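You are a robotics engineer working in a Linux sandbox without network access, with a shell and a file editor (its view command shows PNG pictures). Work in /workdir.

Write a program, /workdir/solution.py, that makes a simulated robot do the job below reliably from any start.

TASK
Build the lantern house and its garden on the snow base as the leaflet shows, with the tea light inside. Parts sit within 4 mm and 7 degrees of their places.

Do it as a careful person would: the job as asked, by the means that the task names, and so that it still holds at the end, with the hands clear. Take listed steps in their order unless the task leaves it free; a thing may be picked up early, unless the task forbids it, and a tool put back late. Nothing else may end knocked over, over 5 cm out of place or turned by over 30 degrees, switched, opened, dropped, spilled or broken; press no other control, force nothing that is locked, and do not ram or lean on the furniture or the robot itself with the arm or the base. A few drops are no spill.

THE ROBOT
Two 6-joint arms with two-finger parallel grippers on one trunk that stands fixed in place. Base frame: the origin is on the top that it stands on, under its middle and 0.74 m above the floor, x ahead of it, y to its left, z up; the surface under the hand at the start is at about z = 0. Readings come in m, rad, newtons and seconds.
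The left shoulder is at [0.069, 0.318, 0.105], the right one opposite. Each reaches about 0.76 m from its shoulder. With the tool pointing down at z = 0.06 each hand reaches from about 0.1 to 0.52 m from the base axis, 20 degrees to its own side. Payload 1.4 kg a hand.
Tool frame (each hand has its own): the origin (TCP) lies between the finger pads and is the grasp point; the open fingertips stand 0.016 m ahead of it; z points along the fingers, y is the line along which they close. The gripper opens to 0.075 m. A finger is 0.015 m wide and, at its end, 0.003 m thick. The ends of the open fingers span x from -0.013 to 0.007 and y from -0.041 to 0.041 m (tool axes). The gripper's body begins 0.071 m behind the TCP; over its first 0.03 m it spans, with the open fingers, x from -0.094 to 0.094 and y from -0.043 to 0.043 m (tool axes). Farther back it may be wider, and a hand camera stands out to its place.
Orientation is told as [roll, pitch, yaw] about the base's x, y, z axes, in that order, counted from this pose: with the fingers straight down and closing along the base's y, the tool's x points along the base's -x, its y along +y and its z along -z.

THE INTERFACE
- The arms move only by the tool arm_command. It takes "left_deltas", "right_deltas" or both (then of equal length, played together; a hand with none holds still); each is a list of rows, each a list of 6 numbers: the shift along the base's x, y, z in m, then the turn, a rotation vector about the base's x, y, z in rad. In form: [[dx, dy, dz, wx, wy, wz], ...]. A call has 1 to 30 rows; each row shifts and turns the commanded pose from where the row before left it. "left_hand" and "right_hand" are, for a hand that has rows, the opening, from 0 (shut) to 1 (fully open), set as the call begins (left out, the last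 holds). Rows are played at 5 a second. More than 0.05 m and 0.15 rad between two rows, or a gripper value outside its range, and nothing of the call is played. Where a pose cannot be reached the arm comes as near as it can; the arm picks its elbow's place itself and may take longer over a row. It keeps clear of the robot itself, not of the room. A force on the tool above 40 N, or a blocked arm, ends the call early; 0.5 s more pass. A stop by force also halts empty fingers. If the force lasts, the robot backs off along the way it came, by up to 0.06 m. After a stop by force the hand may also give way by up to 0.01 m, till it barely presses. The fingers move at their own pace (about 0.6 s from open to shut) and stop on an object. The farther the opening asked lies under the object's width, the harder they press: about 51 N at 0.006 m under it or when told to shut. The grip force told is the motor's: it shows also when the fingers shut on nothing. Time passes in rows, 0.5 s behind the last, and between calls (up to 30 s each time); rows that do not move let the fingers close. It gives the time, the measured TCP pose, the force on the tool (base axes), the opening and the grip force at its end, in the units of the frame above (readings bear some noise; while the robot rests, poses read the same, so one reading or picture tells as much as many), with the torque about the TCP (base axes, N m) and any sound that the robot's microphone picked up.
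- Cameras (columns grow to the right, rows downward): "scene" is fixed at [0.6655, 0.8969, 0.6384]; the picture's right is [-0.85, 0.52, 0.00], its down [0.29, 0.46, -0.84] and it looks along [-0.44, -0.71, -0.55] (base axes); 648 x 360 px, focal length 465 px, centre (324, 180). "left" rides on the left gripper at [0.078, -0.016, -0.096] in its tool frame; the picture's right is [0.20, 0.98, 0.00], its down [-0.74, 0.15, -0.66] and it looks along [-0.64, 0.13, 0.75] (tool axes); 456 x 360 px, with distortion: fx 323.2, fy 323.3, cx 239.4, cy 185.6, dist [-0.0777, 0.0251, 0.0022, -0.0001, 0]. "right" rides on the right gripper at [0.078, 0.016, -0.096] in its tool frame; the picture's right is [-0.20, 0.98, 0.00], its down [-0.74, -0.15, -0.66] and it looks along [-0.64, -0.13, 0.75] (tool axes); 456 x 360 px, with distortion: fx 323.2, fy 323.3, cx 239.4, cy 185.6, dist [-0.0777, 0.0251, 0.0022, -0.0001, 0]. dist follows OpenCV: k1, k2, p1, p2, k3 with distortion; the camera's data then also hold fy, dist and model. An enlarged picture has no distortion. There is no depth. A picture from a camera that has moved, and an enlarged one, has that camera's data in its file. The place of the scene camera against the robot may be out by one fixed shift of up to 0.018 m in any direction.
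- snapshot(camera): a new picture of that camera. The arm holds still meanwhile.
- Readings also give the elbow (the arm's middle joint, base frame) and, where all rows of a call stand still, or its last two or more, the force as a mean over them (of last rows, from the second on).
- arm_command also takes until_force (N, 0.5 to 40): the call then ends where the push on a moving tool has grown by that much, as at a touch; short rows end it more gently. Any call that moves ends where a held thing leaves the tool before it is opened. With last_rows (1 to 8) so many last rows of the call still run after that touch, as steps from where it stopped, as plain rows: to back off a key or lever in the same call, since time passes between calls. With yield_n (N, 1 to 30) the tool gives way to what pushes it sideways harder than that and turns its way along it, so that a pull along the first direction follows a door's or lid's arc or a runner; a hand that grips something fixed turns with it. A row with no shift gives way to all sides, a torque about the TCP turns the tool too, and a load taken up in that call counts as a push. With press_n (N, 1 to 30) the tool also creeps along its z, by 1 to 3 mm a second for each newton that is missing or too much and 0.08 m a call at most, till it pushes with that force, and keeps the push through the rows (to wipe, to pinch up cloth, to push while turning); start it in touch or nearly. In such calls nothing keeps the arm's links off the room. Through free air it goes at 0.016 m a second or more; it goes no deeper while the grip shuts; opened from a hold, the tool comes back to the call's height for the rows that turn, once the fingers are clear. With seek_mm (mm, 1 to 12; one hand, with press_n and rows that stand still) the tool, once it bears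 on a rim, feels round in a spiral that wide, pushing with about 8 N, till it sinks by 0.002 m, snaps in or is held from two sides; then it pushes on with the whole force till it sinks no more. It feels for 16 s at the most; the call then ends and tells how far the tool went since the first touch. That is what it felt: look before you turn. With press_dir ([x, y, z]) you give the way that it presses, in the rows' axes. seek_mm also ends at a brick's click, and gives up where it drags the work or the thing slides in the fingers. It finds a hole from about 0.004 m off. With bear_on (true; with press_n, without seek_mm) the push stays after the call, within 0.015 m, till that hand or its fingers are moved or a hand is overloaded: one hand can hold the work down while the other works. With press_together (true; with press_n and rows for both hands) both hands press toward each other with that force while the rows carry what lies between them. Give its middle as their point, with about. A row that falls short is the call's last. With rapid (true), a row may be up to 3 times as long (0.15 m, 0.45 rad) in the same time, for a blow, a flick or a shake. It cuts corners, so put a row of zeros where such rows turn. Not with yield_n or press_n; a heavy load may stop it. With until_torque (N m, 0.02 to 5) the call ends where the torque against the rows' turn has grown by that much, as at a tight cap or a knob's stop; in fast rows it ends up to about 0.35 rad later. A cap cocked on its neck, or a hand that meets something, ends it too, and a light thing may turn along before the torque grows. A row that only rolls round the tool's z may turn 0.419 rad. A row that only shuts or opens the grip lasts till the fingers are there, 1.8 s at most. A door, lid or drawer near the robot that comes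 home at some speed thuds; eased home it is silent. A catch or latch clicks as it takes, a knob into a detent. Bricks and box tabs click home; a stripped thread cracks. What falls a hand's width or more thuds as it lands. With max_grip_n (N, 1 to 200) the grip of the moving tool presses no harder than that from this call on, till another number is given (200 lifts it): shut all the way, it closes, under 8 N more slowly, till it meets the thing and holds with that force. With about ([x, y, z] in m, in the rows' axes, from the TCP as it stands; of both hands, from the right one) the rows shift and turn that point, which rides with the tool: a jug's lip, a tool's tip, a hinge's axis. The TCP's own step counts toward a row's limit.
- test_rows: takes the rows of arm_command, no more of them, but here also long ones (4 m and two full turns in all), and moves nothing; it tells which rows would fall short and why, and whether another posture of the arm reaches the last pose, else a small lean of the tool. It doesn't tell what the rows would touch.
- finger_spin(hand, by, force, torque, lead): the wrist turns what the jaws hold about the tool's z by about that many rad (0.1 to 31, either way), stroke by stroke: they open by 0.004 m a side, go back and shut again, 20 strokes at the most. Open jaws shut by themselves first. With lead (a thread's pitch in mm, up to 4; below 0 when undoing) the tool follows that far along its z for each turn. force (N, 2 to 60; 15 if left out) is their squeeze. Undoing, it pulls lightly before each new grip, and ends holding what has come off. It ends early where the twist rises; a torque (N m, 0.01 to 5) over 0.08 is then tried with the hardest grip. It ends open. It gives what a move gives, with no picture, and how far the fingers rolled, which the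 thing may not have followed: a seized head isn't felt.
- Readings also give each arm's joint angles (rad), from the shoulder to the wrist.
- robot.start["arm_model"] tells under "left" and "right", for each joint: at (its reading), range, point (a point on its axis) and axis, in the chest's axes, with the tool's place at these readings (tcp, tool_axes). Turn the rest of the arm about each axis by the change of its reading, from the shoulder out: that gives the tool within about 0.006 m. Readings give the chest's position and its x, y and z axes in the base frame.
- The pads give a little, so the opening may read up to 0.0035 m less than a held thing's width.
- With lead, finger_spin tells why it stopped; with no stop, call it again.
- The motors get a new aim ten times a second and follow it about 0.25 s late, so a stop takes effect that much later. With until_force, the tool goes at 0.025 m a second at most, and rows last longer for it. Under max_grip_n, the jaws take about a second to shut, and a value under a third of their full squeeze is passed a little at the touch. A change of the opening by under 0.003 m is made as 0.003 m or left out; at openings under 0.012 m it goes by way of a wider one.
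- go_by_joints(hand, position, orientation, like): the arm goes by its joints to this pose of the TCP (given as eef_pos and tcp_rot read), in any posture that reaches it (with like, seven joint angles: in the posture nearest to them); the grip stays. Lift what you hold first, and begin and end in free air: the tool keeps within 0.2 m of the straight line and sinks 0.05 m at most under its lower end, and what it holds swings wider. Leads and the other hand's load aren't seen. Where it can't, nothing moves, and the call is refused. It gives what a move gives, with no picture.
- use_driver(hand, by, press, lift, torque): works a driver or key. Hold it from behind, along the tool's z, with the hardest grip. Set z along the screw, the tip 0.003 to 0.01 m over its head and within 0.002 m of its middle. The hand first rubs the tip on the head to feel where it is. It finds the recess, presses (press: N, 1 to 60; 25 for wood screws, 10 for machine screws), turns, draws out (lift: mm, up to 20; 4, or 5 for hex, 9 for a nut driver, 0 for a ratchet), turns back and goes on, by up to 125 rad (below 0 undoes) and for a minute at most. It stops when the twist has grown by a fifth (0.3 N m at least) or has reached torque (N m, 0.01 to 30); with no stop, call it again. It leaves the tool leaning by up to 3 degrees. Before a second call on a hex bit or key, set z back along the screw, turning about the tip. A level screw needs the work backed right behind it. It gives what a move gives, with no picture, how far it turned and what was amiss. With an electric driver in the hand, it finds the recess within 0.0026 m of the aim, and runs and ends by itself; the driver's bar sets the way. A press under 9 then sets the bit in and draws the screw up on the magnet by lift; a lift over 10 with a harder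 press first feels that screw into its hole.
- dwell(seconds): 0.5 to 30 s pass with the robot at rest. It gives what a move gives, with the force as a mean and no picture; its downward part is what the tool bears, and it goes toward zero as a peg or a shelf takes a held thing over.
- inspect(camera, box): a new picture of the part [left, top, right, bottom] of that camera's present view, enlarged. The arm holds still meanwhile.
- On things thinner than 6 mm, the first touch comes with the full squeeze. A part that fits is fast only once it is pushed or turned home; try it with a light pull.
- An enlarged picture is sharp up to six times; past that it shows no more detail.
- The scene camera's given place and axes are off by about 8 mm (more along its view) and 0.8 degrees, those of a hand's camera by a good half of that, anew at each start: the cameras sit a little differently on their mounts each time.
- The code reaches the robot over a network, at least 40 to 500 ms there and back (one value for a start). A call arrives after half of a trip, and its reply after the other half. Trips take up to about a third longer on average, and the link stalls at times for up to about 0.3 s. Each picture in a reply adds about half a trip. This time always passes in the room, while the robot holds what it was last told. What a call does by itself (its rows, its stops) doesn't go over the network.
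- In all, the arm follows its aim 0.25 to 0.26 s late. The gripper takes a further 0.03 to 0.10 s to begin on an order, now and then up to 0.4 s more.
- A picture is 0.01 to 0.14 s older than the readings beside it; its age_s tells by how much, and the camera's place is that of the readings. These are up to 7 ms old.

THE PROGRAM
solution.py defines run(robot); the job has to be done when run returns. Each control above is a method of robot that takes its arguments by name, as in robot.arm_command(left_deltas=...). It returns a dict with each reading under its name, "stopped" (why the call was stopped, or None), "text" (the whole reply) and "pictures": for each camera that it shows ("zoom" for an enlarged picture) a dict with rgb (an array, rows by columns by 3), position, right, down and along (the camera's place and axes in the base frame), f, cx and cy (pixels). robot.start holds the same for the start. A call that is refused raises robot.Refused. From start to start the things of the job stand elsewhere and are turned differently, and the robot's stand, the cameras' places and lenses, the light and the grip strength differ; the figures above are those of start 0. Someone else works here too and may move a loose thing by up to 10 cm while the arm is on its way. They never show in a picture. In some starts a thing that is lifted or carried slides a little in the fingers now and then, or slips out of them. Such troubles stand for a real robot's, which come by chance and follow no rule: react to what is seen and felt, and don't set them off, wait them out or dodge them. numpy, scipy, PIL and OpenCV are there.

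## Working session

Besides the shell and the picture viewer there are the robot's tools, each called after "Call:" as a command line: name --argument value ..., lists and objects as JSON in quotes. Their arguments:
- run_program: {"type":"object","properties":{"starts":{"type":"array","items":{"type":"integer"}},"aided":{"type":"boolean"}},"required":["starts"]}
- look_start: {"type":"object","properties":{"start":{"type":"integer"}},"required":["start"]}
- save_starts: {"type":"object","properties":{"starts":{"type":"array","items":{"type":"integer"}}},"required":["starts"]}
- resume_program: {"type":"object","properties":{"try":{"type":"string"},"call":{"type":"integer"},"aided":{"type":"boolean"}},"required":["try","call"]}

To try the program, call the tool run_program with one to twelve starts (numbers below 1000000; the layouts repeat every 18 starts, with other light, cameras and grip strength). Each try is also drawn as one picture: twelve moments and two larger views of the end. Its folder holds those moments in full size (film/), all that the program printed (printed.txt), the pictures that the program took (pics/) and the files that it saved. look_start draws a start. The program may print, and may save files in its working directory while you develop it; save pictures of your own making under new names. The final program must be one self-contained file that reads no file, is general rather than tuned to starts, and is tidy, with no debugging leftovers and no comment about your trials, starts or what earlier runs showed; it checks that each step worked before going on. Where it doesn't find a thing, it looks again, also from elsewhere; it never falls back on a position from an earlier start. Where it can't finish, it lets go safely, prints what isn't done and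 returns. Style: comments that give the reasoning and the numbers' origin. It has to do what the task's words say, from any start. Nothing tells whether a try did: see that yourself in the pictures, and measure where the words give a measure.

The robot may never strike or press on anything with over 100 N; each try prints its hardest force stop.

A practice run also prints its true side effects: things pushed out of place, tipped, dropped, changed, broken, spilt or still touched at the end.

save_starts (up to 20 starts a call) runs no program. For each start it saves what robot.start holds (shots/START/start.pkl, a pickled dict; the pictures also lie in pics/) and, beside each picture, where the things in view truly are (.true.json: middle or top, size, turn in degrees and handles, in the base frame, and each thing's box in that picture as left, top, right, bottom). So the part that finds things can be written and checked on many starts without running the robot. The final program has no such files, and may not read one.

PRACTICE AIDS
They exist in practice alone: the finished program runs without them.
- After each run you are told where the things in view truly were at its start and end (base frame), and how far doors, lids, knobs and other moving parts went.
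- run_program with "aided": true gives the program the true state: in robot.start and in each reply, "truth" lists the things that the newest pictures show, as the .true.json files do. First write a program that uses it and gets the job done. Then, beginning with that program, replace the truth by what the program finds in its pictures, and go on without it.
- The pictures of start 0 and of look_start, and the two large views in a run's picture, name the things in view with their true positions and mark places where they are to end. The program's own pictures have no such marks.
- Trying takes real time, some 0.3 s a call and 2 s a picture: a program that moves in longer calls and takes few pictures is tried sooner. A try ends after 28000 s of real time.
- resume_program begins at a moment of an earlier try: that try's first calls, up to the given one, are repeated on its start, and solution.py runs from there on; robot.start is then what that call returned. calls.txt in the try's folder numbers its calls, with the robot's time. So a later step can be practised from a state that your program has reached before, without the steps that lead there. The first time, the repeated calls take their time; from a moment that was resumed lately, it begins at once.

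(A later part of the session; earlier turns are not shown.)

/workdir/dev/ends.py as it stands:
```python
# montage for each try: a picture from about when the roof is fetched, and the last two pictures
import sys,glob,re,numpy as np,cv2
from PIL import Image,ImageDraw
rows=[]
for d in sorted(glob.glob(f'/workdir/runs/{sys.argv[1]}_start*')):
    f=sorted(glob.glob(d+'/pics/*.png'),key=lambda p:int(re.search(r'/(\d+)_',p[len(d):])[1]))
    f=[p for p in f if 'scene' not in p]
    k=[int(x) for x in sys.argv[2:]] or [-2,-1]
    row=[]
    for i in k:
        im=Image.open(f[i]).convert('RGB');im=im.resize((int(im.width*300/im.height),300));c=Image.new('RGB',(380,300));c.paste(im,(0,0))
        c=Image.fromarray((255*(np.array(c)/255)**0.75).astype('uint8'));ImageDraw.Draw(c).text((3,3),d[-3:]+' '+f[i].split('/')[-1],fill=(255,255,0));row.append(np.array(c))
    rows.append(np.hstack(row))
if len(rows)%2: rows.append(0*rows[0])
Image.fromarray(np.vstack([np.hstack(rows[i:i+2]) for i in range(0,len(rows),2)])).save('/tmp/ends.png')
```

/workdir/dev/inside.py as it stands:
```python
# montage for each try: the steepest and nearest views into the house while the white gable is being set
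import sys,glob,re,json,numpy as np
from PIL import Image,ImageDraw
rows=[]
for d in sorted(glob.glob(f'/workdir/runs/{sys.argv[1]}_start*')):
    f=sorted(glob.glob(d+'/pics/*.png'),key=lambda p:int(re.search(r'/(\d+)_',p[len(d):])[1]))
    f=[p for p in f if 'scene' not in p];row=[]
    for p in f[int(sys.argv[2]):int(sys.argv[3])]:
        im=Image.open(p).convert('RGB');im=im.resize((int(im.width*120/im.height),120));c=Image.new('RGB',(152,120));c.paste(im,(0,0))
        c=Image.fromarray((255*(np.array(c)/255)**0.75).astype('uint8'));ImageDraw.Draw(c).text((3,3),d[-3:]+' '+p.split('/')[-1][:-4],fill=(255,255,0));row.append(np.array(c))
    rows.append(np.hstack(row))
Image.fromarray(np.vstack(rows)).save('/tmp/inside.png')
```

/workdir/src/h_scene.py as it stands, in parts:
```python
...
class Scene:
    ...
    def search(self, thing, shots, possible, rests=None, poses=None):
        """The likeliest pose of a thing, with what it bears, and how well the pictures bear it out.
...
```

```bash
cd /workdir && python dev/score.py <<'E'
216: snow base middle [0.28, 0.32, 0.01], turned 131.0 degrees; red door gable middle [0.304, 0.334, 0.07], turned 131.0 degrees; white back gable middle [0.24, 0.279, 0.07], turned 131.0 degrees; side wall middle [0.244, 0.338, 0.047], turned -139.0 degrees; picket fence middle [0.381, 0.304, 0.033], turned 131.0 degrees; grey roof middle [0.273, 0.307, 0.113], turned -49.0 degrees; orange chimney middle [0.273, 0.307, 0.162], turned -168.0 degrees; tall fir tree middle [0.31, 0.216, 0.065], turned -73.0 degrees; wooden snowman middle [0.25, 0.416, 0.048], turned 133.0 degrees; star post middle [0.357, 0.257, 0.067], turned 130.0 degrees; black top hat middle [0.25, 0.416, 0.086], turned -94.0 degrees
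218: snow base middle [0.316, 0.303, 0.01], turned -41.0 degrees; red door gable middle [0.295, 0.286, 0.07], turned 139.0 degrees; white back gable middle [0.35, 0.35, 0.07], turned 139.0 degrees; picket fence middle [0.214, 0.305, 0.033], turned 139.0 degrees; grey roof middle [0.321, 0.317, 0.113], turned -41.0 degrees; orange chimney middle [0.321, 0.317, 0.162], turned 106.0 degrees; tall fir tree middle [0.271, 0.401, 0.065], turned -4.0 degrees; small fir tree middle [0.42, 0.279, 0.048], turned 153.0 degrees; wooden snowman middle [0.359, 0.213, 0.048], turned -42.0 degrees; star post middle [0.23, 0.354, 0.067], turned -40.0 degrees; black top hat middle [0.359, 0.213, 0.086], turned 141.0 degrees
221: snow base middle [0.332, 0.175, 0.01], turned -136.0 degrees; red door gable middle [0.317, 0.198, 0.07], turned -136.0 degrees; white back gable middle [0.375, 0.137, 0.07], turned -136.0 degrees; side wall middle [0.377, 0.197, 0.047], turned 134.0 degrees; side wall middle [0.315, 0.138, 0.047], turned 134.0 degrees; picket fence middle [0.342, 0.277, 0.033], turned -136.0 degrees; grey roof middle [0.346, 0.168, 0.113], turned -136.0 degrees; orange chimney middle [0.347, 0.168, 0.162], turned 86.0 degrees; tall fir tree middle [0.434, 0.211, 0.065], turned -51.0 degrees; small fir tree middle [0.299, 0.073, 0.048], turned -18.0 degrees; wooden snowman middle [0.238, 0.14, 0.048], turned -136.0 degrees; star post middle [0.39, 0.256, 0.067], turned 44.0 degrees; black top hat middle [0.238, 0.14, 0.086], turned -97.0 degrees
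225: snow base middle [0.29, -0.037, 0.01], turned -86.0 degrees; red door gable middle [0.262, -0.034, 0.07], turned -87.0 degrees; side wall middle [0.301, 0.011, 0.047], turned 3.0 degrees; picket fence middle [0.219, 0.037, 0.033], turned -86.0 degrees; grey roof middle [0.304, -0.031, 0.113], turned -87.0 degrees; orange chimney middle [0.304, -0.031, 0.162], turned 50.0 degrees; tall fir tree middle [0.328, 0.064, 0.065], turned 170.0 degrees; wooden snowman middle [0.255, -0.131, 0.048], turned -87.0 degrees; star post middle [0.266, 0.06, 0.067], turned -86.0 degrees; black top hat middle [0.256, -0.131, 0.086], turned -84.0 degrees
227: snow base middle [0.3, 0.341, 0.01], turned -38.0 degrees; red door gable middle [0.279, 0.323, 0.07], turned 142.0 degrees; white back gable middle [0.332, 0.389, 0.07], turned 142.0 degrees; side wall middle [0.272, 0.382, 0.047], turned -128.0 degrees; side wall middle [0.339, 0.329, 0.047], turned -128.0 degrees; picket fence middle [0.198, 0.338, 0.033], turned 142.0 degrees; grey roof middle [0.305, 0.356, 0.113], turned -38.0 degrees; orange chimney middle [0.305, 0.356, 0.162], turned 132.0 degrees; tall fir tree middle [0.252, 0.437, 0.065], turned -80.0 degrees; small fir tree middle [0.406, 0.321, 0.048], turned -121.0 degrees; wooden snowman middle [0.348, 0.253, 0.048], turned -40.0 degrees; star post middle [0.212, 0.388, 0.067], turned -38.0 degrees; black top hat middle [0.347, 0.253, 0.086], turned 37.0 degrees
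229: snow base middle [0.298, 0.22, 0.01], turned -131.0 degrees; red door gable middle [0.281, 0.241, 0.07], turned -131.0 degrees; white back gable middle [0.345, 0.185, 0.07], turned -131.0 degrees; side wall middle [0.341, 0.246, 0.047], turned 139.0 degrees; side wall middle [0.285, 0.182, 0.047], turned 139.0 degrees; picket fence middle [0.3, 0.322, 0.033], turned -131.0 degrees; grey roof middle [0.313, 0.213, 0.113], turned -131.0 degrees; orange chimney middle [0.313, 0.213, 0.162], turned 118.0 degrees; tall fir tree middle [0.396, 0.264, 0.065], turned 159.0 degrees; small fir tree middle [0.273, 0.115, 0.048], turned -36.0 degrees; wooden snowman middle [0.207, 0.177, 0.048], turned -131.0 degrees; star post middle [0.347, 0.306, 0.067], turned -131.0 degrees; black top hat middle [0.208, 0.177, 0.086], turned 26.0 degrees
E
python dev/ends.py 056; python dev/inside.py 056 70 82
```

```text
216 | red 0.3/0, white 0.3/0, wall 0.5/0, fence 0.4/0, roof 1.2/0, chimney 1.2, tall 0.6, snowman 0.4/2, star 1.2/-1, hat 0.4
218 | red 0.5/0, white 0.8/0, fence 0.7/0, roof 1.2/0, chimney 1.2, tall 0.6, small 0.8, snowman 0.6/-1, star 0.4/1, hat 0.6
221 | red 0.2/0, white 0.5/0, wall 0.5/0, wall 0.5/0, fence 0.4/0, roof 0.3/0, chimney 1.0, tall 0.4, small 0.6, snowman 0.1/0, star 0.0/0, hat 0.1
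225 | red 0.7/-1, wall 0.8/-1, fence 0.8/0, roof 0.6/-1, chimney 0.6, tall 0.1, snowman 1.6/-1, star 0.9/0, hat 0.8
227 | red 0.5/0, white 0.8/0, wall 0.2/0, wall 0.8/0, fence 1.0/0, roof 0.3/0, chimney 0.3, tall 1.5, small 1.0, snowman 0.2/-2, star 0.9/0, hat 0.9
229 | red 0.5/0, white 1.5/0, wall 0.5/0, wall 0.3/0, fence 0.7/0, roof 1.0/0, chimney 1.0, tall 0.5, small 0.6, snowman 0.5/0, star 1.7/0, hat 0.6
```

View /tmp/ends.png

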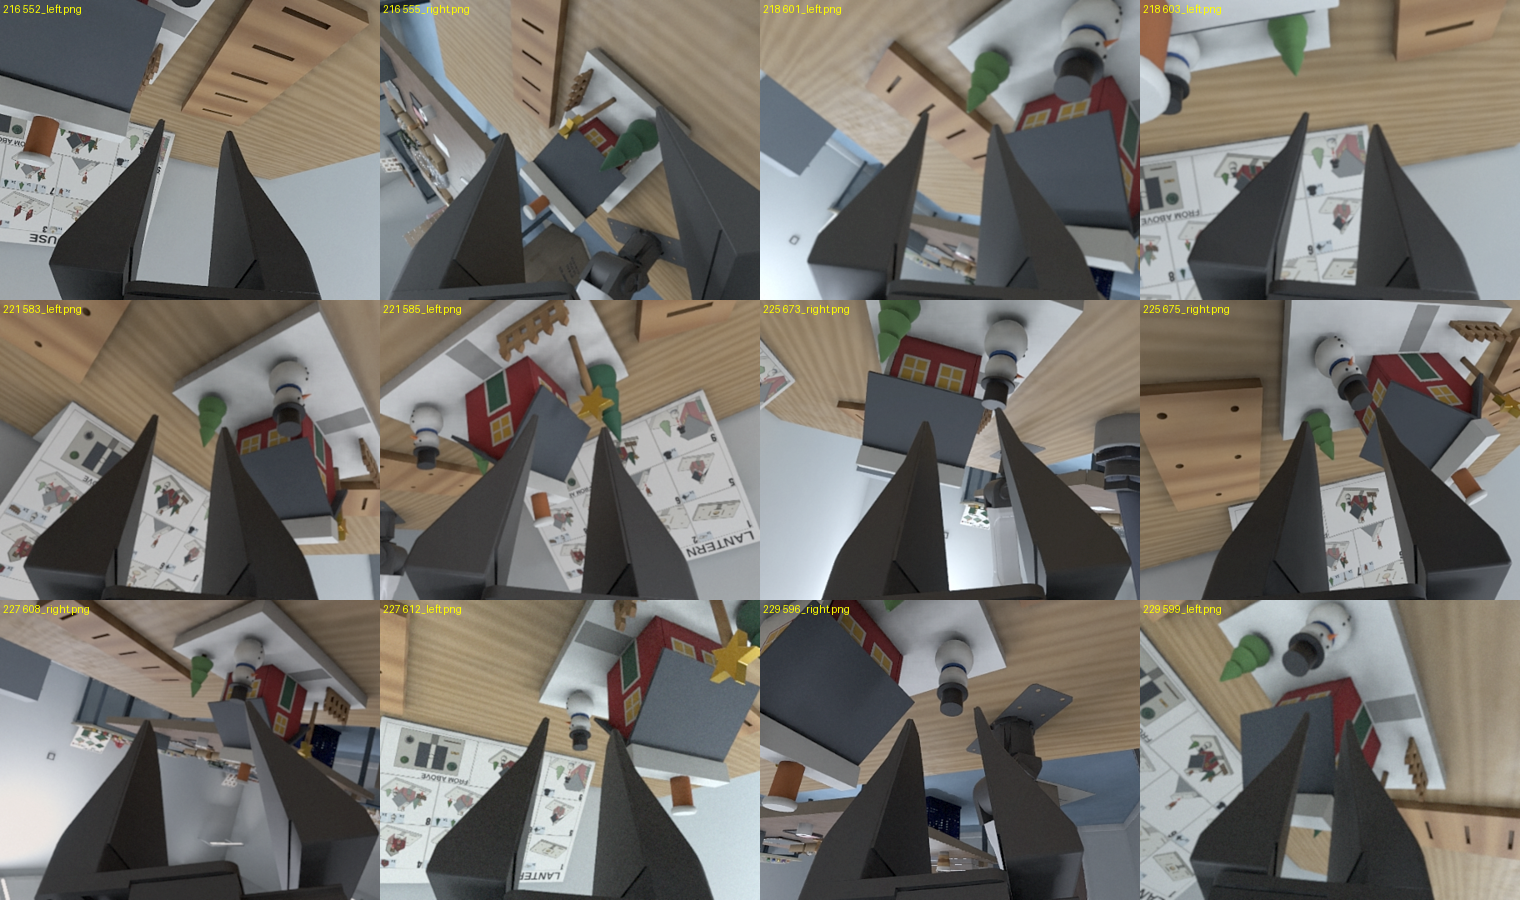

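View /tmp/inside.png

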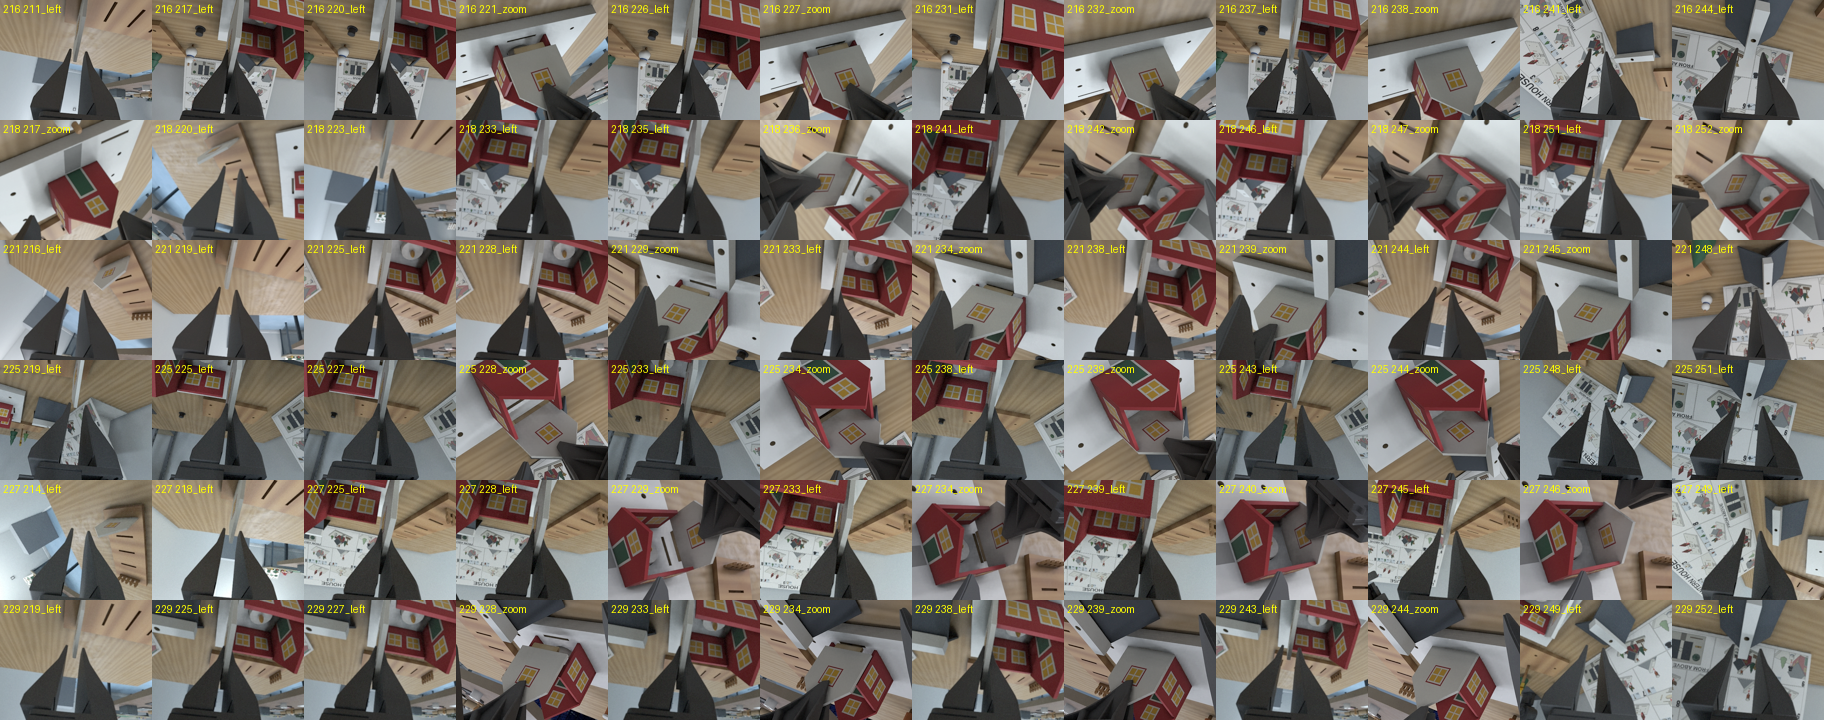

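```bash
cd /workdir && cat > dev/strip.py <<'E'
# strip.py RUN:first:last:step ... (picture indices) -> /tmp/strip.png
import sys,glob,re,numpy as np
from PIL import Image,ImageDraw
cells=[]
for a in sys.argv[1:]:
    run,i,j,k=a.split(':');d=glob.glob(f'/workdir/runs/{run}')[0]
    f=sorted(glob.glob(d+'/pics/*.png'),key=lambda p:int(re.search(r'/(\d+)_',p[len(d):])[1]));f=[p for p in f if 'scene' not in p]
    for p in f[int(i):int(j) if j else None:int(k)]:
        im=Image.open(p).convert('RGB');im=im.resize((int(im.width*150/im.height),150));c=Image.new('RGB',(190,150));c.paste(im,(0,0))
        c=Image.fromarray((255*(np.array(c)/255)**0.75).astype('uint8'));ImageDraw.Draw(c).text((3,3),d[-3:]+' '+p.split('/')[-1][:-4],fill=(255,255,0));cells.append(np.array(c))
cells+=[0*cells[0]]*(-len(cells)%9)
Image.fromarray(np.vstack([np.hstack(cells[i:i+9]) for i in range(0,len(cells),9)])).save('/tmp/strip.png')
E
python dev/strip.py '056_start216:52:70:2' '056_start216:128:146:2' '056_start225:52:70:2' '056_start229:-36::2' && cp /tmp/strip.png /tmp/s1.png; python dev/strip.py '056_start225:108:171:1' && cp /tmp/strip.png /tmp/s2.png
```

```text
(no output)
```

View /tmp/s1.png

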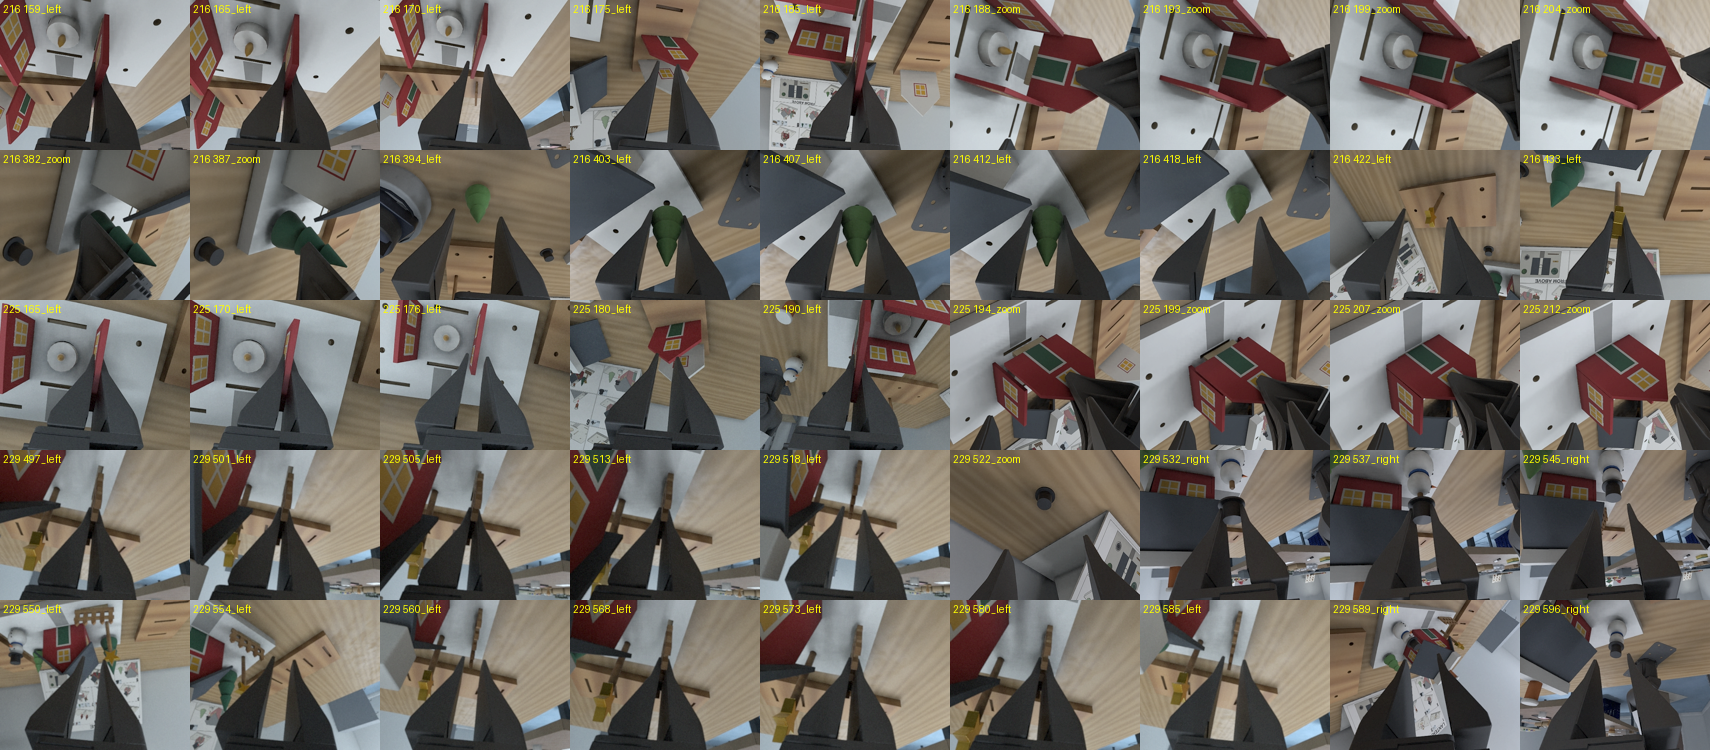

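View /tmp/s2.png

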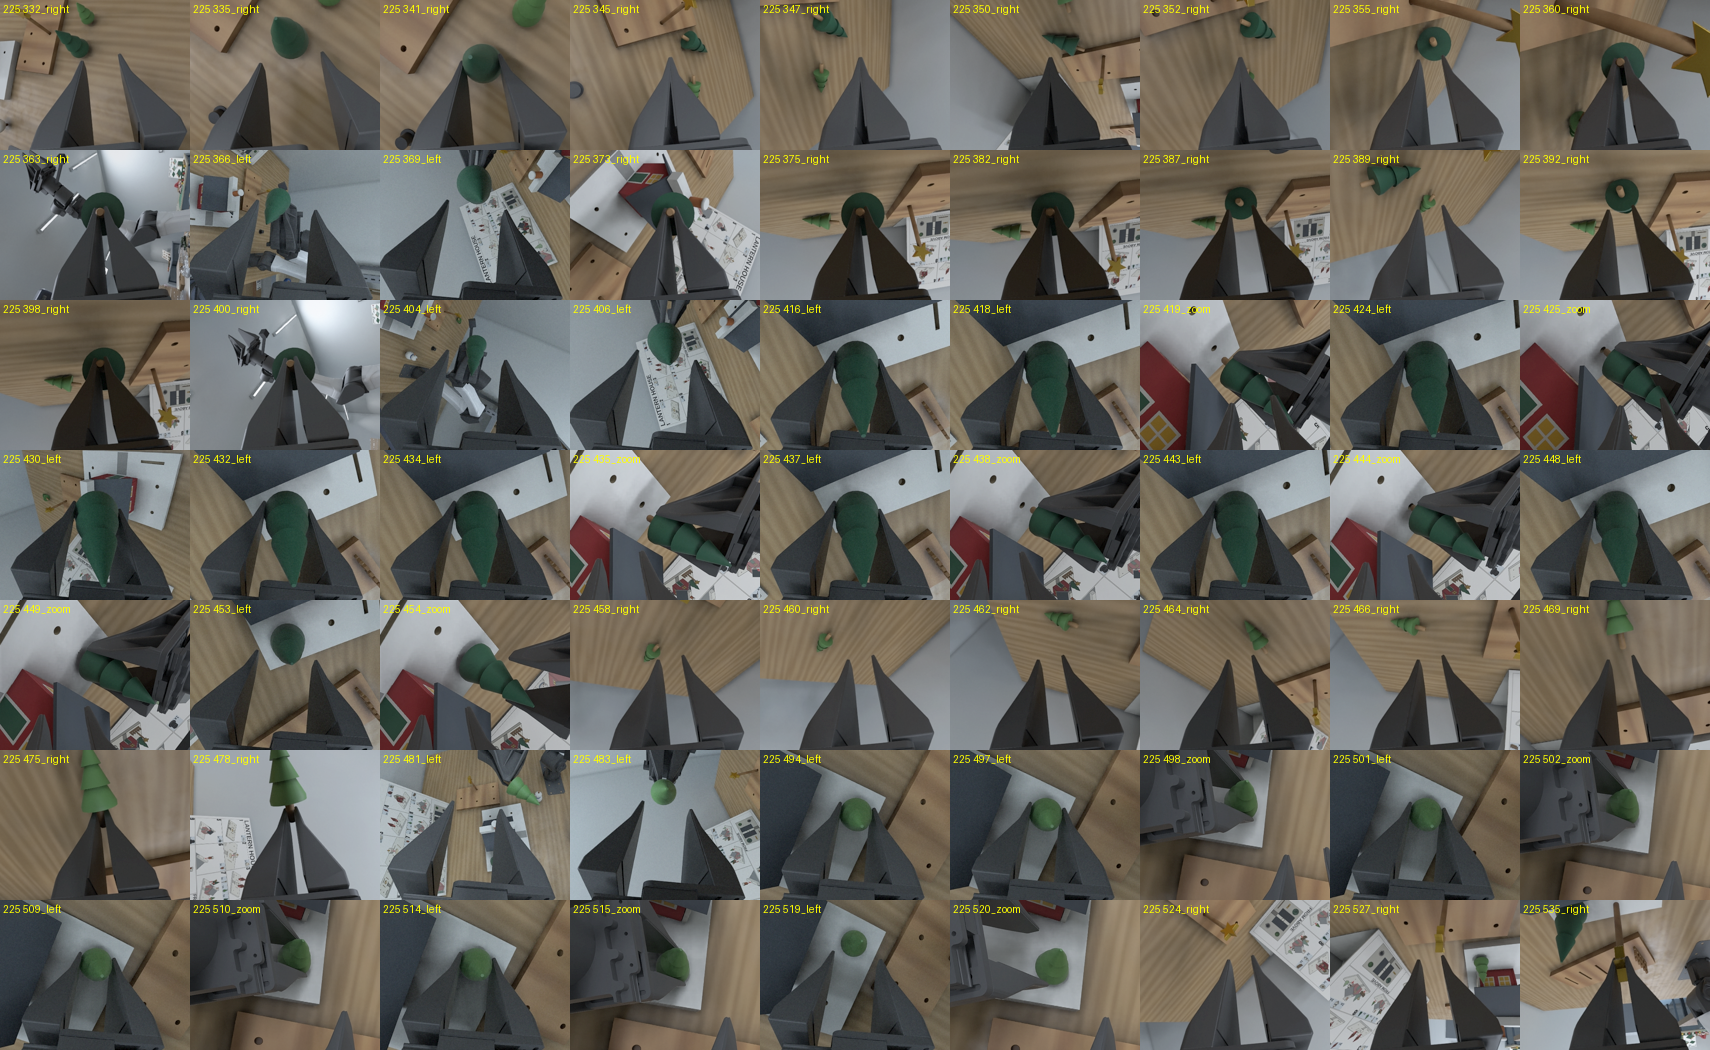

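Call:
run_program --starts '[235,237,238,240,250,251]'

```text
start 235: the program ran to its end; ended at 1182 s after 488 calls; force stops 0; side effects: none; picture: runs/057_start235/film.png
truly, at the start (base frame, m): snow base middle [0.281, -0.147, 0.01], turned -85.0 degrees; battery tea light middle [0.246, -0.409, 0.019], turned 32.0 degrees; red door gable middle [0.338, 0.096, 0.066], turned -90.0 degrees; white back gable middle [0.393, 0.097, 0.066], turned -90.0 degrees; side wall middle [0.228, 0.096, 0.043], turned -90.0 degrees; side wall middle [0.283, 0.096, 0.043], turned -90.0 degrees; picket fence middle [0.173, 0.095, 0.029], turned -90.0 degrees; grey roof middle [0.455, -0.2, 0.04], turned 87.0 degrees; orange chimney middle [0.102, -0.104, 0.021], turned -180.0 degrees; tall fir tree middle [0.471, -0.489, 0.055], turned -111.0 degrees; small fir tree middle [0.2, -0.343, 0.038], turned 96.0 degrees; wooden snowman middle [0.292, -0.555, 0.038], turned -66.0 degrees; star post middle [0.422, -0.41, 0.063], turned -84.0 degrees; black top hat middle [0.188, -0.495, 0.009], turned 141.0 degrees; wall block middle [0.288, 0.096, 0.008], turned -90.0 degrees; garden block middle [0.419, -0.376, 0.008], turned -84.0 degrees
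truly, at the end (base frame, m): snow base middle [0.281, -0.147, 0.01], turned -85.0 degrees; red door gable middle [0.254, -0.144, 0.07], turned -85.0 degrees; white back gable middle [0.338, -0.137, 0.07], turned -85.0 degrees; side wall middle [0.292, -0.098, 0.047], turned -175.0 degrees; picket fence middle [0.208, -0.075, 0.033], turned -85.0 degrees; grey roof middle [0.295, -0.141, 0.113], turned 95.0 degrees; orange chimney middle [0.296, -0.141, 0.162], turned -171.0 degrees; tall fir tree middle [0.317, -0.045, 0.065], turned 156.0 degrees; small fir tree middle [0.34, -0.237, 0.048], turned 94.0 degrees; wooden snowman middle [0.25, -0.242, 0.048], turned -85.0 degrees; star post middle [0.252, -0.052, 0.067], turned 95.0 degrees; black top hat middle [0.25, -0.241, 0.086], turned -89.0 degrees
tea light: in place
left wall: in place
right wall: in place
red gable: in place
white gable: in place
the roof is not where it was; trying again
roof: in place
chimney: in place
tall tree: in place
small tree: in place
star: in place
snowman: in place
fence: in place
hat: in place
The lantern house and its garden are built.

start 237: the program ran to its end; ended at 1378 s after 588 calls; force stops 0; side effects: none; picture: runs/057_start237/film.png
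truly, at the start (base frame, m): snow base middle [0.3, 0.04, 0.01], turned -90.0 degrees; battery tea light middle [0.181, -0.19, 0.019], turned -163.0 degrees; red door gable middle [0.403, 0.297, 0.066], turned -74.0 degrees; white back gable middle [0.456, 0.312, 0.066], turned -74.0 degrees; side wall middle [0.297, 0.267, 0.043], turned -74.0 degrees; side wall middle [0.35, 0.282, 0.043], turned -74.0 degrees; picket fence middle [0.244, 0.252, 0.029], turned -74.0 degrees; grey roof middle [0.46, 0.059, 0.04], turned -95.0 degrees; orange chimney middle [0.156, -0.06, 0.021], turned -12.0 degrees; tall fir tree middle [0.387, -0.341, 0.055], turned 118.0 degrees; small fir tree middle [0.126, -0.01, 0.038], turned 64.0 degrees; wooden snowman middle [0.621, -0.156, 0.038], turned 52.0 degrees; star post middle [0.4, -0.201, 0.063], turned -89.0 degrees; black top hat middle [0.419, -0.278, 0.009], turned 1.0 degrees; wall block middle [0.355, 0.284, 0.008], turned -74.0 degrees; garden block middle [0.399, -0.166, 0.008], turned -89.0 degrees
truly, at the end (base frame, m): snow base middle [0.3, 0.04, 0.01], turned -90.0 degrees; red door gable middle [0.273, 0.045, 0.07], turned -90.0 degrees; white back gable middle [0.357, 0.045, 0.07], turned -90.0 degrees; side wall middle [0.315, 0.087, 0.047], turned 0.0 degrees; picket fence middle [0.234, 0.118, 0.033], turned -90.0 degrees; grey roof middle [0.315, 0.045, 0.113], turned -90.0 degrees; orange chimney middle [0.315, 0.045, 0.162], turned 4.0 degrees; tall fir tree middle [0.345, 0.138, 0.065], turned 31.0 degrees; small fir tree middle [0.35, -0.055, 0.048], turned 13.0 degrees; wooden snowman middle [0.261, -0.052, 0.048], turned -90.0 degrees; star post middle [0.282, 0.138, 0.067], turned -90.0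 degrees; black top hat middle [0.26, -0.053, 0.086], turned -13.0 degrees
tea light: in place
left wall: in place
right wall: in place
red gable: in place
white gable: in place
roof: in place
chimney: in place
tall tree: in place
small tree: in place
star: in place
snowman: in place
fence: in place
hat: in place
The lantern house and its garden are built.

start 238: the program ran to its end; ended at 1356 s after 547 calls; force stops 0; side effects: none; picture: runs/057_start238/film.png
truly, at the start (base frame, m): snow base middle [0.305, -0.064, 0.01], turned -88.0 degrees; battery tea light middle [0.478, 0.017, 0.019], turned -135.0 degrees; red door gable middle [0.335, 0.221, 0.066], turned -64.0 degrees; white back gable middle [0.384, 0.245, 0.066], turned -64.0 degrees; side wall middle [0.237, 0.172, 0.043], turned -64.0 degrees; picket fence middle [0.187, 0.147, 0.029], turned -64.0 degrees; grey roof middle [0.475, -0.115, 0.04], turned 95.0 degrees; orange chimney middle [0.371, -0.433, 0.021], turned 167.0 degrees; tall fir tree middle [0.443, -0.446, 0.055], turned -104.0 degrees; small fir tree middle [0.157, -0.072, 0.038], turned -39.0 degrees; wooden snowman middle [0.563, -0.322, 0.038], turned 106.0 degrees; star post middle [0.39, -0.31, 0.063], turned -90.0 degrees; wall block middle [0.29, 0.198, 0.008], turned -64.0 degrees; garden block middle [0.39, -0.275, 0.008], turned -90.0 degrees; lantern house leaflet middle [0.646, -0.06, 0.133], turned -90.0 degrees
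truly, at the end (base frame, m): snow base middle [0.305, -0.064, 0.01], turned -88.0 degrees; red door gable middle [0.278, -0.06, 0.07], turned -88.0 degrees; side wall middle [0.319, -0.016, 0.047], turned 2.0 degrees; picket fence middle [0.237, 0.011, 0.033], turned -88.0 degrees; grey roof middle [0.32, -0.059, 0.113], turned 92.0 degrees; orange chimney middle [0.32, -0.059, 0.162], turned -172.0 degrees; tall fir tree middle [0.347, 0.035, 0.065], turned -177.0 degrees; small fir tree middle [0.359, -0.157, 0.048], turned 63.0 degrees; wooden snowman middle [0.269, -0.158, 0.048], turned -87.0 degrees; star post middle [0.284, 0.033, 0.067], turned 92.0 degrees; black top hat middle [0.269, -0.157, 0.086], turned 158.0 degrees
tea light: in place
left wall: in place
right wall: in place
red gable: in place
white gable: in place
roof: in place
chimney: in place
the right arm stopped: stopped in row 7 (right hand): the held thing left the tool; the commanded pose is now the measured one; trying again
tall tree: in place
small tree: in place
star: in place
snowman: in place
fence: in place
hat: in place
The lantern house and its garden are built.

start 240: the program ran to its end; ended at 1258 s after 510 calls; force stops 0; side effects: none; picture: runs/057_start240/film.png
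truly, at the start (base frame, m): snow base middle [0.279, 0.117, 0.01], turned -91.0 degrees; battery tea light middle [0.138, 0.247, 0.019], turned -178.0 degrees; red door gable middle [0.342, 0.396, 0.066], turned -91.0 degrees; white back gable middle [0.397, 0.394, 0.066], turned -91.0 degrees; side wall middle [0.233, 0.398, 0.043], turned -91.0 degrees; side wall middle [0.288, 0.397, 0.043], turned -91.0 degrees; picket fence middle [0.178, 0.399, 0.029], turned -91.0 degrees; grey roof middle [0.451, 0.242, 0.04], turned -81.0 degrees; orange chimney middle [0.089, 0.026, 0.021], turned 20.0 degrees; tall fir tree middle [0.42, 0.123, 0.055], turned -143.0 degrees; small fir tree middle [0.52, -0.101, 0.038], turned 85.0 degrees; wooden snowman middle [0.587, -0.114, 0.038], turned -43.0 degrees; star post middle [0.405, -0.13, 0.063], turned -90.0 degrees; garden block middle [0.405, -0.095, 0.008], turned -90.0 degrees; wall block middle [0.293, 0.397, 0.008], turned -91.0 degrees
truly, at the end (base frame, m): snow base middle [0.279, 0.117, 0.01], turned -91.0 degrees; red door gable middle [0.252, 0.123, 0.07], turned 89.0 degrees; side wall middle [0.293, 0.079, 0.047], turned 179.0 degrees; picket fence middle [0.214, 0.196, 0.033], turned -91.0 degrees; grey roof middle [0.294, 0.122, 0.113], turned -91.0 degrees; orange chimney middle [0.294, 0.122, 0.162], turned 76.0 degrees; tall fir tree middle [0.326, 0.214, 0.065], turned -127.0 degrees; small fir tree middle [0.327, 0.021, 0.048], turned -104.0 degrees; wooden snowman middle [0.237, 0.026, 0.048], turned -90.0 degrees; star post middle [0.26, 0.214, 0.067], turned -91.0 degrees; black top hat middle [0.236, 0.026, 0.086], turned -7.0 degrees
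the tea light is not where it was; trying again
tea light: in place
left wall: in place
right wall: in place
red gable: in place
white gable: in place
roof: in place
chimney: in place
tall tree: in place
small tree: in place
star: in place
snowman: in place
fence: in place
hat: in place
The lantern house and its garden are built.

start 250: the program ran to its end; ended at 1422 s after 556 calls; force stops 0; side effects: none; picture: runs/057_start250/film.png
truly, at the start (base frame, m): snow base middle [0.3, 0.04, 0.01], turned -90.0 degrees; battery tea light middle [0.114, -0.012, 0.019], turned -19.0 degrees; red door gable middle [0.416, 0.335, 0.066], turned -68.0 degrees; white back gable middle [0.467, 0.356, 0.066], turned -68.0 degrees; side wall middle [0.314, 0.295, 0.043], turned -68.0 degrees; side wall middle [0.365, 0.315, 0.043], turned -68.0 degrees; picket fence middle [0.263, 0.274, 0.029], turned -68.0 degrees; grey roof middle [0.467, 0.016, 0.04], turned -86.0 degrees; orange chimney middle [0.495, -0.096, 0.021], turned -125.0 degrees; tall fir tree middle [0.47, -0.311, 0.055], turned -45.0 degrees; small fir tree middle [0.215, -0.17, 0.038], turned -49.0 degrees; wooden snowman middle [0.139, 0.122, 0.038], turned -59.0 degrees; star post middle [0.405, -0.23, 0.063], turned -90.0 degrees; black top hat middle [0.384, -0.336, 0.009], turned -19.0 degrees; garden block middle [0.405, -0.195, 0.008], turned -90.0 degrees; wall block middle [0.37, 0.317, 0.008], turned -68.0 degrees
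truly, at the end (base frame, m): snow base middle [0.3, 0.04, 0.01], turned -90.0 degrees; red door gable middle [0.273, 0.045, 0.07], turned -90.0 degrees; side wall middle [0.315, 0.087, 0.047], turned 0.0 degrees; picket fence middle [0.234, 0.118, 0.033], turned -90.0 degrees; grey roof middle [0.315, 0.045, 0.113], turned -90.0 degrees; orange chimney middle [0.315, 0.045, 0.162], turned -107.0 degrees; tall fir tree middle [0.345, 0.138, 0.065], turned -120.0 degrees; small fir tree middle [0.35, -0.055, 0.048], turned 99.0 degrees; wooden snowman middle [0.26, -0.052, 0.048], turned -91.0 degrees; star post middle [0.282, 0.138, 0.067], turned -91.0 degrees; black top hat middle [0.259, -0.052, 0.086], turned -18.0 degrees
tea light: in place
left wall: in place
right wall: in place
red gable: in place
white gable: in place
roof: in place
chimney: in place
tall tree: in place
small tree: in place
star: in place
snowman: in place
fence: in place
hat: in place
The lantern house and its garden are built.

start 251: the program ran to its end; ended at 1291 s after 501 calls; force stops 0; side effects: none; picture: runs/057_start251/film.png
truly, at the start (base frame, m): snow base middle [0.267, 0.064, 0.01], turned -83.0 degrees; battery tea light middle [0.097, -0.179, 0.019], turned 75.0 degrees; red door gable middle [0.424, 0.308, 0.066], turned -95.0 degrees; white back gable middle [0.479, 0.303, 0.066], turned -95.0 degrees; side wall middle [0.315, 0.317, 0.043], turned -95.0 degrees; side wall middle [0.37, 0.312, 0.043], turned -95.0 degrees; picket fence middle [0.26, 0.321, 0.029], turned -95.0 degrees; grey roof middle [0.448, 0.054, 0.04], turned -80.0 degrees; orange chimney middle [0.08, -0.112, 0.021], turned -98.0 degrees; tall fir tree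 middle [0.262, -0.325, 0.055], turned -40.0 degrees; small fir tree middle [0.43, -0.129, 0.038], turned -154.0 degrees; wooden snowman middle [0.541, -0.319, 0.038], turned -167.0 degrees; star post middle [0.355, -0.234, 0.063], turned -90.0 degrees; black top hat middle [0.41, -0.324, 0.009], turned 158.0 degrees; wall block middle [0.374, 0.312, 0.008], turned -95.0 degrees; garden block middle [0.355, -0.199, 0.008], turned -90.0 degrees
truly, at the end (base frame, m): snow base middle [0.267, 0.064, 0.01], turned -83.0 degrees; red door gable middle [0.239, 0.066, 0.07], turned 97.0 degrees; white back gable middle [0.323, 0.076, 0.07], turned 97.0 degrees; side wall middle [0.276, 0.113, 0.047], turned -173.0 degrees; side wall middle [0.286, 0.029, 0.047], turned 7.0 degrees; picket fence middle [0.192, 0.134, 0.033], turned 97.0 degrees; grey roof middle [0.28, 0.071, 0.113], turned -83.0 degrees; orange chimney middle [0.28, 0.071, 0.162], turned -66.0 degrees; tall fir tree middle [0.3, 0.167, 0.065], turned -20.0 degrees; wooden snowman middle [0.238, -0.032, 0.048], turned -83.0 degrees; star post middle [0.237, 0.159, 0.067], turned -82.0 degrees; black top hat middle [0.238, -0.032, 0.086], turned -157.0 degrees
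tea light: in place
left wall: in place
right wall: in place
red gable: in place
white gable: in place
roof: in place
chimney: in place
tall tree: in place
small tree: in place
star: in place
snowman: in place
fence: in place
hat: in place
The lantern house and its garden are built.
```

```bash
cd /workdir && python dev/score.py <<'E'
235: snow base middle [0.281, -0.147, 0.01], turned -85.0 degrees; red door gable middle [0.254, -0.144, 0.07], turned -85.0 degrees; white back gable middle [0.338, -0.137, 0.07], turned -85.0 degrees; side wall middle [0.292, -0.098, 0.047], turned -175.0 degrees; picket fence middle [0.208, -0.075, 0.033], turned -85.0 degrees; grey roof middle [0.295, -0.141, 0.113], turned 95.0 degrees; orange chimney middle [0.296, -0.141, 0.162], turned -171.0 degrees; tall fir tree middle [0.317, -0.045, 0.065], turned 156.0 degrees; small fir tree middle [0.34, -0.237, 0.048], turned 94.0 degrees; wooden snowman middle [0.25, -0.242, 0.048], turned -85.0 degrees; star post middle [0.252, -0.052, 0.067], turned 95.0 degrees; black top hat middle [0.25, -0.241, 0.086], turned -89.0 degrees
237: snow base middle [0.3, 0.04, 0.01], turned -90.0 degrees; red door gable middle [0.273, 0.045, 0.07], turned -90.0 degrees; white back gable middle [0.357, 0.045, 0.07], turned -90.0 degrees; side wall middle [0.315, 0.087, 0.047], turned 0.0 degrees; picket fence middle [0.234, 0.118, 0.033], turned -90.0 degrees; grey roof middle [0.315, 0.045, 0.113], turned -90.0 degrees; orange chimney middle [0.315, 0.045, 0.162], turned 4.0 degrees; tall fir tree middle [0.345, 0.138, 0.065], turned 31.0 degrees; small fir tree middle [0.35, -0.055, 0.048], turned 13.0 degrees; wooden snowman middle [0.261, -0.052, 0.048], turned -90.0 degrees; star post middle [0.282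, 0.138, 0.067], turned -90.0 degrees; black top hat middle [0.26, -0.053, 0.086], turned -13.0 degrees
238: snow base middle [0.305, -0.064, 0.01], turned -88.0 degrees; red door gable middle [0.278, -0.06, 0.07], turned -88.0 degrees; side wall middle [0.319, -0.016, 0.047], turned 2.0 degrees; picket fence middle [0.237, 0.011, 0.033], turned -88.0 degrees; grey roof middle [0.32, -0.059, 0.113], turned 92.0 degrees; orange chimney middle [0.32, -0.059, 0.162], turned -172.0 degrees; tall fir tree middle [0.347, 0.035, 0.065], turned -177.0 degrees; small fir tree middle [0.359, -0.157, 0.048], turned 63.0 degrees; wooden snowman middle [0.269, -0.158, 0.048], turned -87.0 degrees; star post middle [0.284, 0.033, 0.067], turned 92.0 degrees; black top hat middle [0.269, -0.157, 0.086], turned 158.0 degrees
240: snow base middle [0.279, 0.117, 0.01], turned -91.0 degrees; red door gable middle [0.252, 0.123, 0.07], turned 89.0 degrees; side wall middle [0.293, 0.079, 0.047], turned 179.0 degrees; picket fence middle [0.214, 0.196, 0.033], turned -91.0 degrees; grey roof middle [0.294, 0.122, 0.113], turned -91.0 degrees; orange chimney middle [0.294, 0.122, 0.162], turned 76.0 degrees; tall fir tree middle [0.326, 0.214, 0.065], turned -127.0 degrees; small fir tree middle [0.327, 0.021, 0.048], turned -104.0 degrees; wooden snowman middle [0.237, 0.026, 0.048], turned -90.0 degrees; star post middle [0.26, 0.214, 0.067], turned -91.0 degrees; black top hat middle [0.236, 0.026, 0.086], turned -7.0 degrees
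250: snow base middle [0.3, 0.04, 0.01], turned -90.0 degrees; red door gable middle [0.273, 0.045, 0.07], turned -90.0 degrees; side wall middle [0.315, 0.087, 0.047], turned 0.0 degrees; picket fence middle [0.234, 0.118, 0.033], turned -90.0 degrees; grey roof middle [0.315, 0.045, 0.113], turned -90.0 degrees; orange chimney middle [0.315, 0.045, 0.162], turned -107.0 degrees; tall fir tree middle [0.345, 0.138, 0.065], turned -120.0 degrees; small fir tree middle [0.35, -0.055, 0.048], turned 99.0 degrees; wooden snowman middle [0.26, -0.052, 0.048], turned -91.0 degrees; star post middle [0.282, 0.138, 0.067], turned -91.0 degrees; black top hat middle [0.259, -0.052, 0.086], turned -18.0 degrees
251: snow base middle [0.267, 0.064, 0.01], turned -83.0 degrees; red door gable middle [0.239, 0.066, 0.07], turned 97.0 degrees; white back gable middle [0.323, 0.076, 0.07], turned 97.0 degrees; side wall middle [0.276, 0.113, 0.047], turned -173.0 degrees; side wall middle [0.286, 0.029, 0.047], turned 7.0 degrees; picket fence middle [0.192, 0.134, 0.033], turned 97.0 degrees; grey roof middle [0.28, 0.071, 0.113], turned -83.0 degrees; orange chimney middle [0.28, 0.071, 0.162], turned -66.0 degrees; tall fir tree middle [0.3, 0.167, 0.065], turned -20.0 degrees; wooden snowman middle [0.238, -0.032, 0.048], turned -83.0 degrees; star post middle [0.237, 0.159, 0.067], turned -82.0 degrees; black top hat middle [0.238, -0.032, 0.086], turned -157.0 degrees
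E
cmp solution.py runs/057_start251/solution.py && cmp solution.py runs/055_start205/solution.py && echo same; grep -nE "open\(|pickle|truth|import os|#D" solution.py; python dev/ends.py 057; python dev/inside.py 057 50 83; python - <<'E'
from PIL import Image
import numpy as np
a=np.array(Image.open('/tmp/inside.png'));c=[a[:,152*k:152*(k+1)] for k in range(0,33,3)]
Image.fromarray(np.hstack(c)).save('/tmp/inside.png')
E
```

```text
235 | red 0.5/0, white 0.7/0, wall 0.4/0, fence 0.5/0, roof 0.6/0, chimney 0.6, tall 0.5, small 1.0, snowman 0.8/0, star 2.7/0, hat 1.4
237 | red 0.0/0, white 0.0/0, wall 0.5/0, fence 0.0/0, roof 0.0/0, chimney 0.0, tall 0.0, small 0.0, snowman 1.0/0, star 0.0/0, hat 1.0
238 | red 0.2/0, wall 0.7/0, fence 0.9/0, roof 0.6/0, chimney 0.6, tall 0.7, small 0.7, snowman 1.0/1, star 0.5/0, hat 0.8
240 | red 0.5/0, wall 0.4/0, fence 0.4/0, roof 0.3/0, chimney 0.3, tall 0.4, small 0.4, snowman 0.5/1, star 3.0/0, hat 1.4
250 | red 0.0/0, wall 0.5/0, fence 0.0/0, roof 0.0/0, chimney 0.0, tall 0.0, small 0.0, snowman 0.0/-1, star 0.0/-1, hat 1.0
251 | red 0.7/0, white 0.1/0, wall 0.1/0, wall 0.6/0, fence 0.6/0, roof 1.3/0, chimney 1.3, tall 0.4, snowman 0.5/0, star 0.2/1, hat 0.5
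same
```

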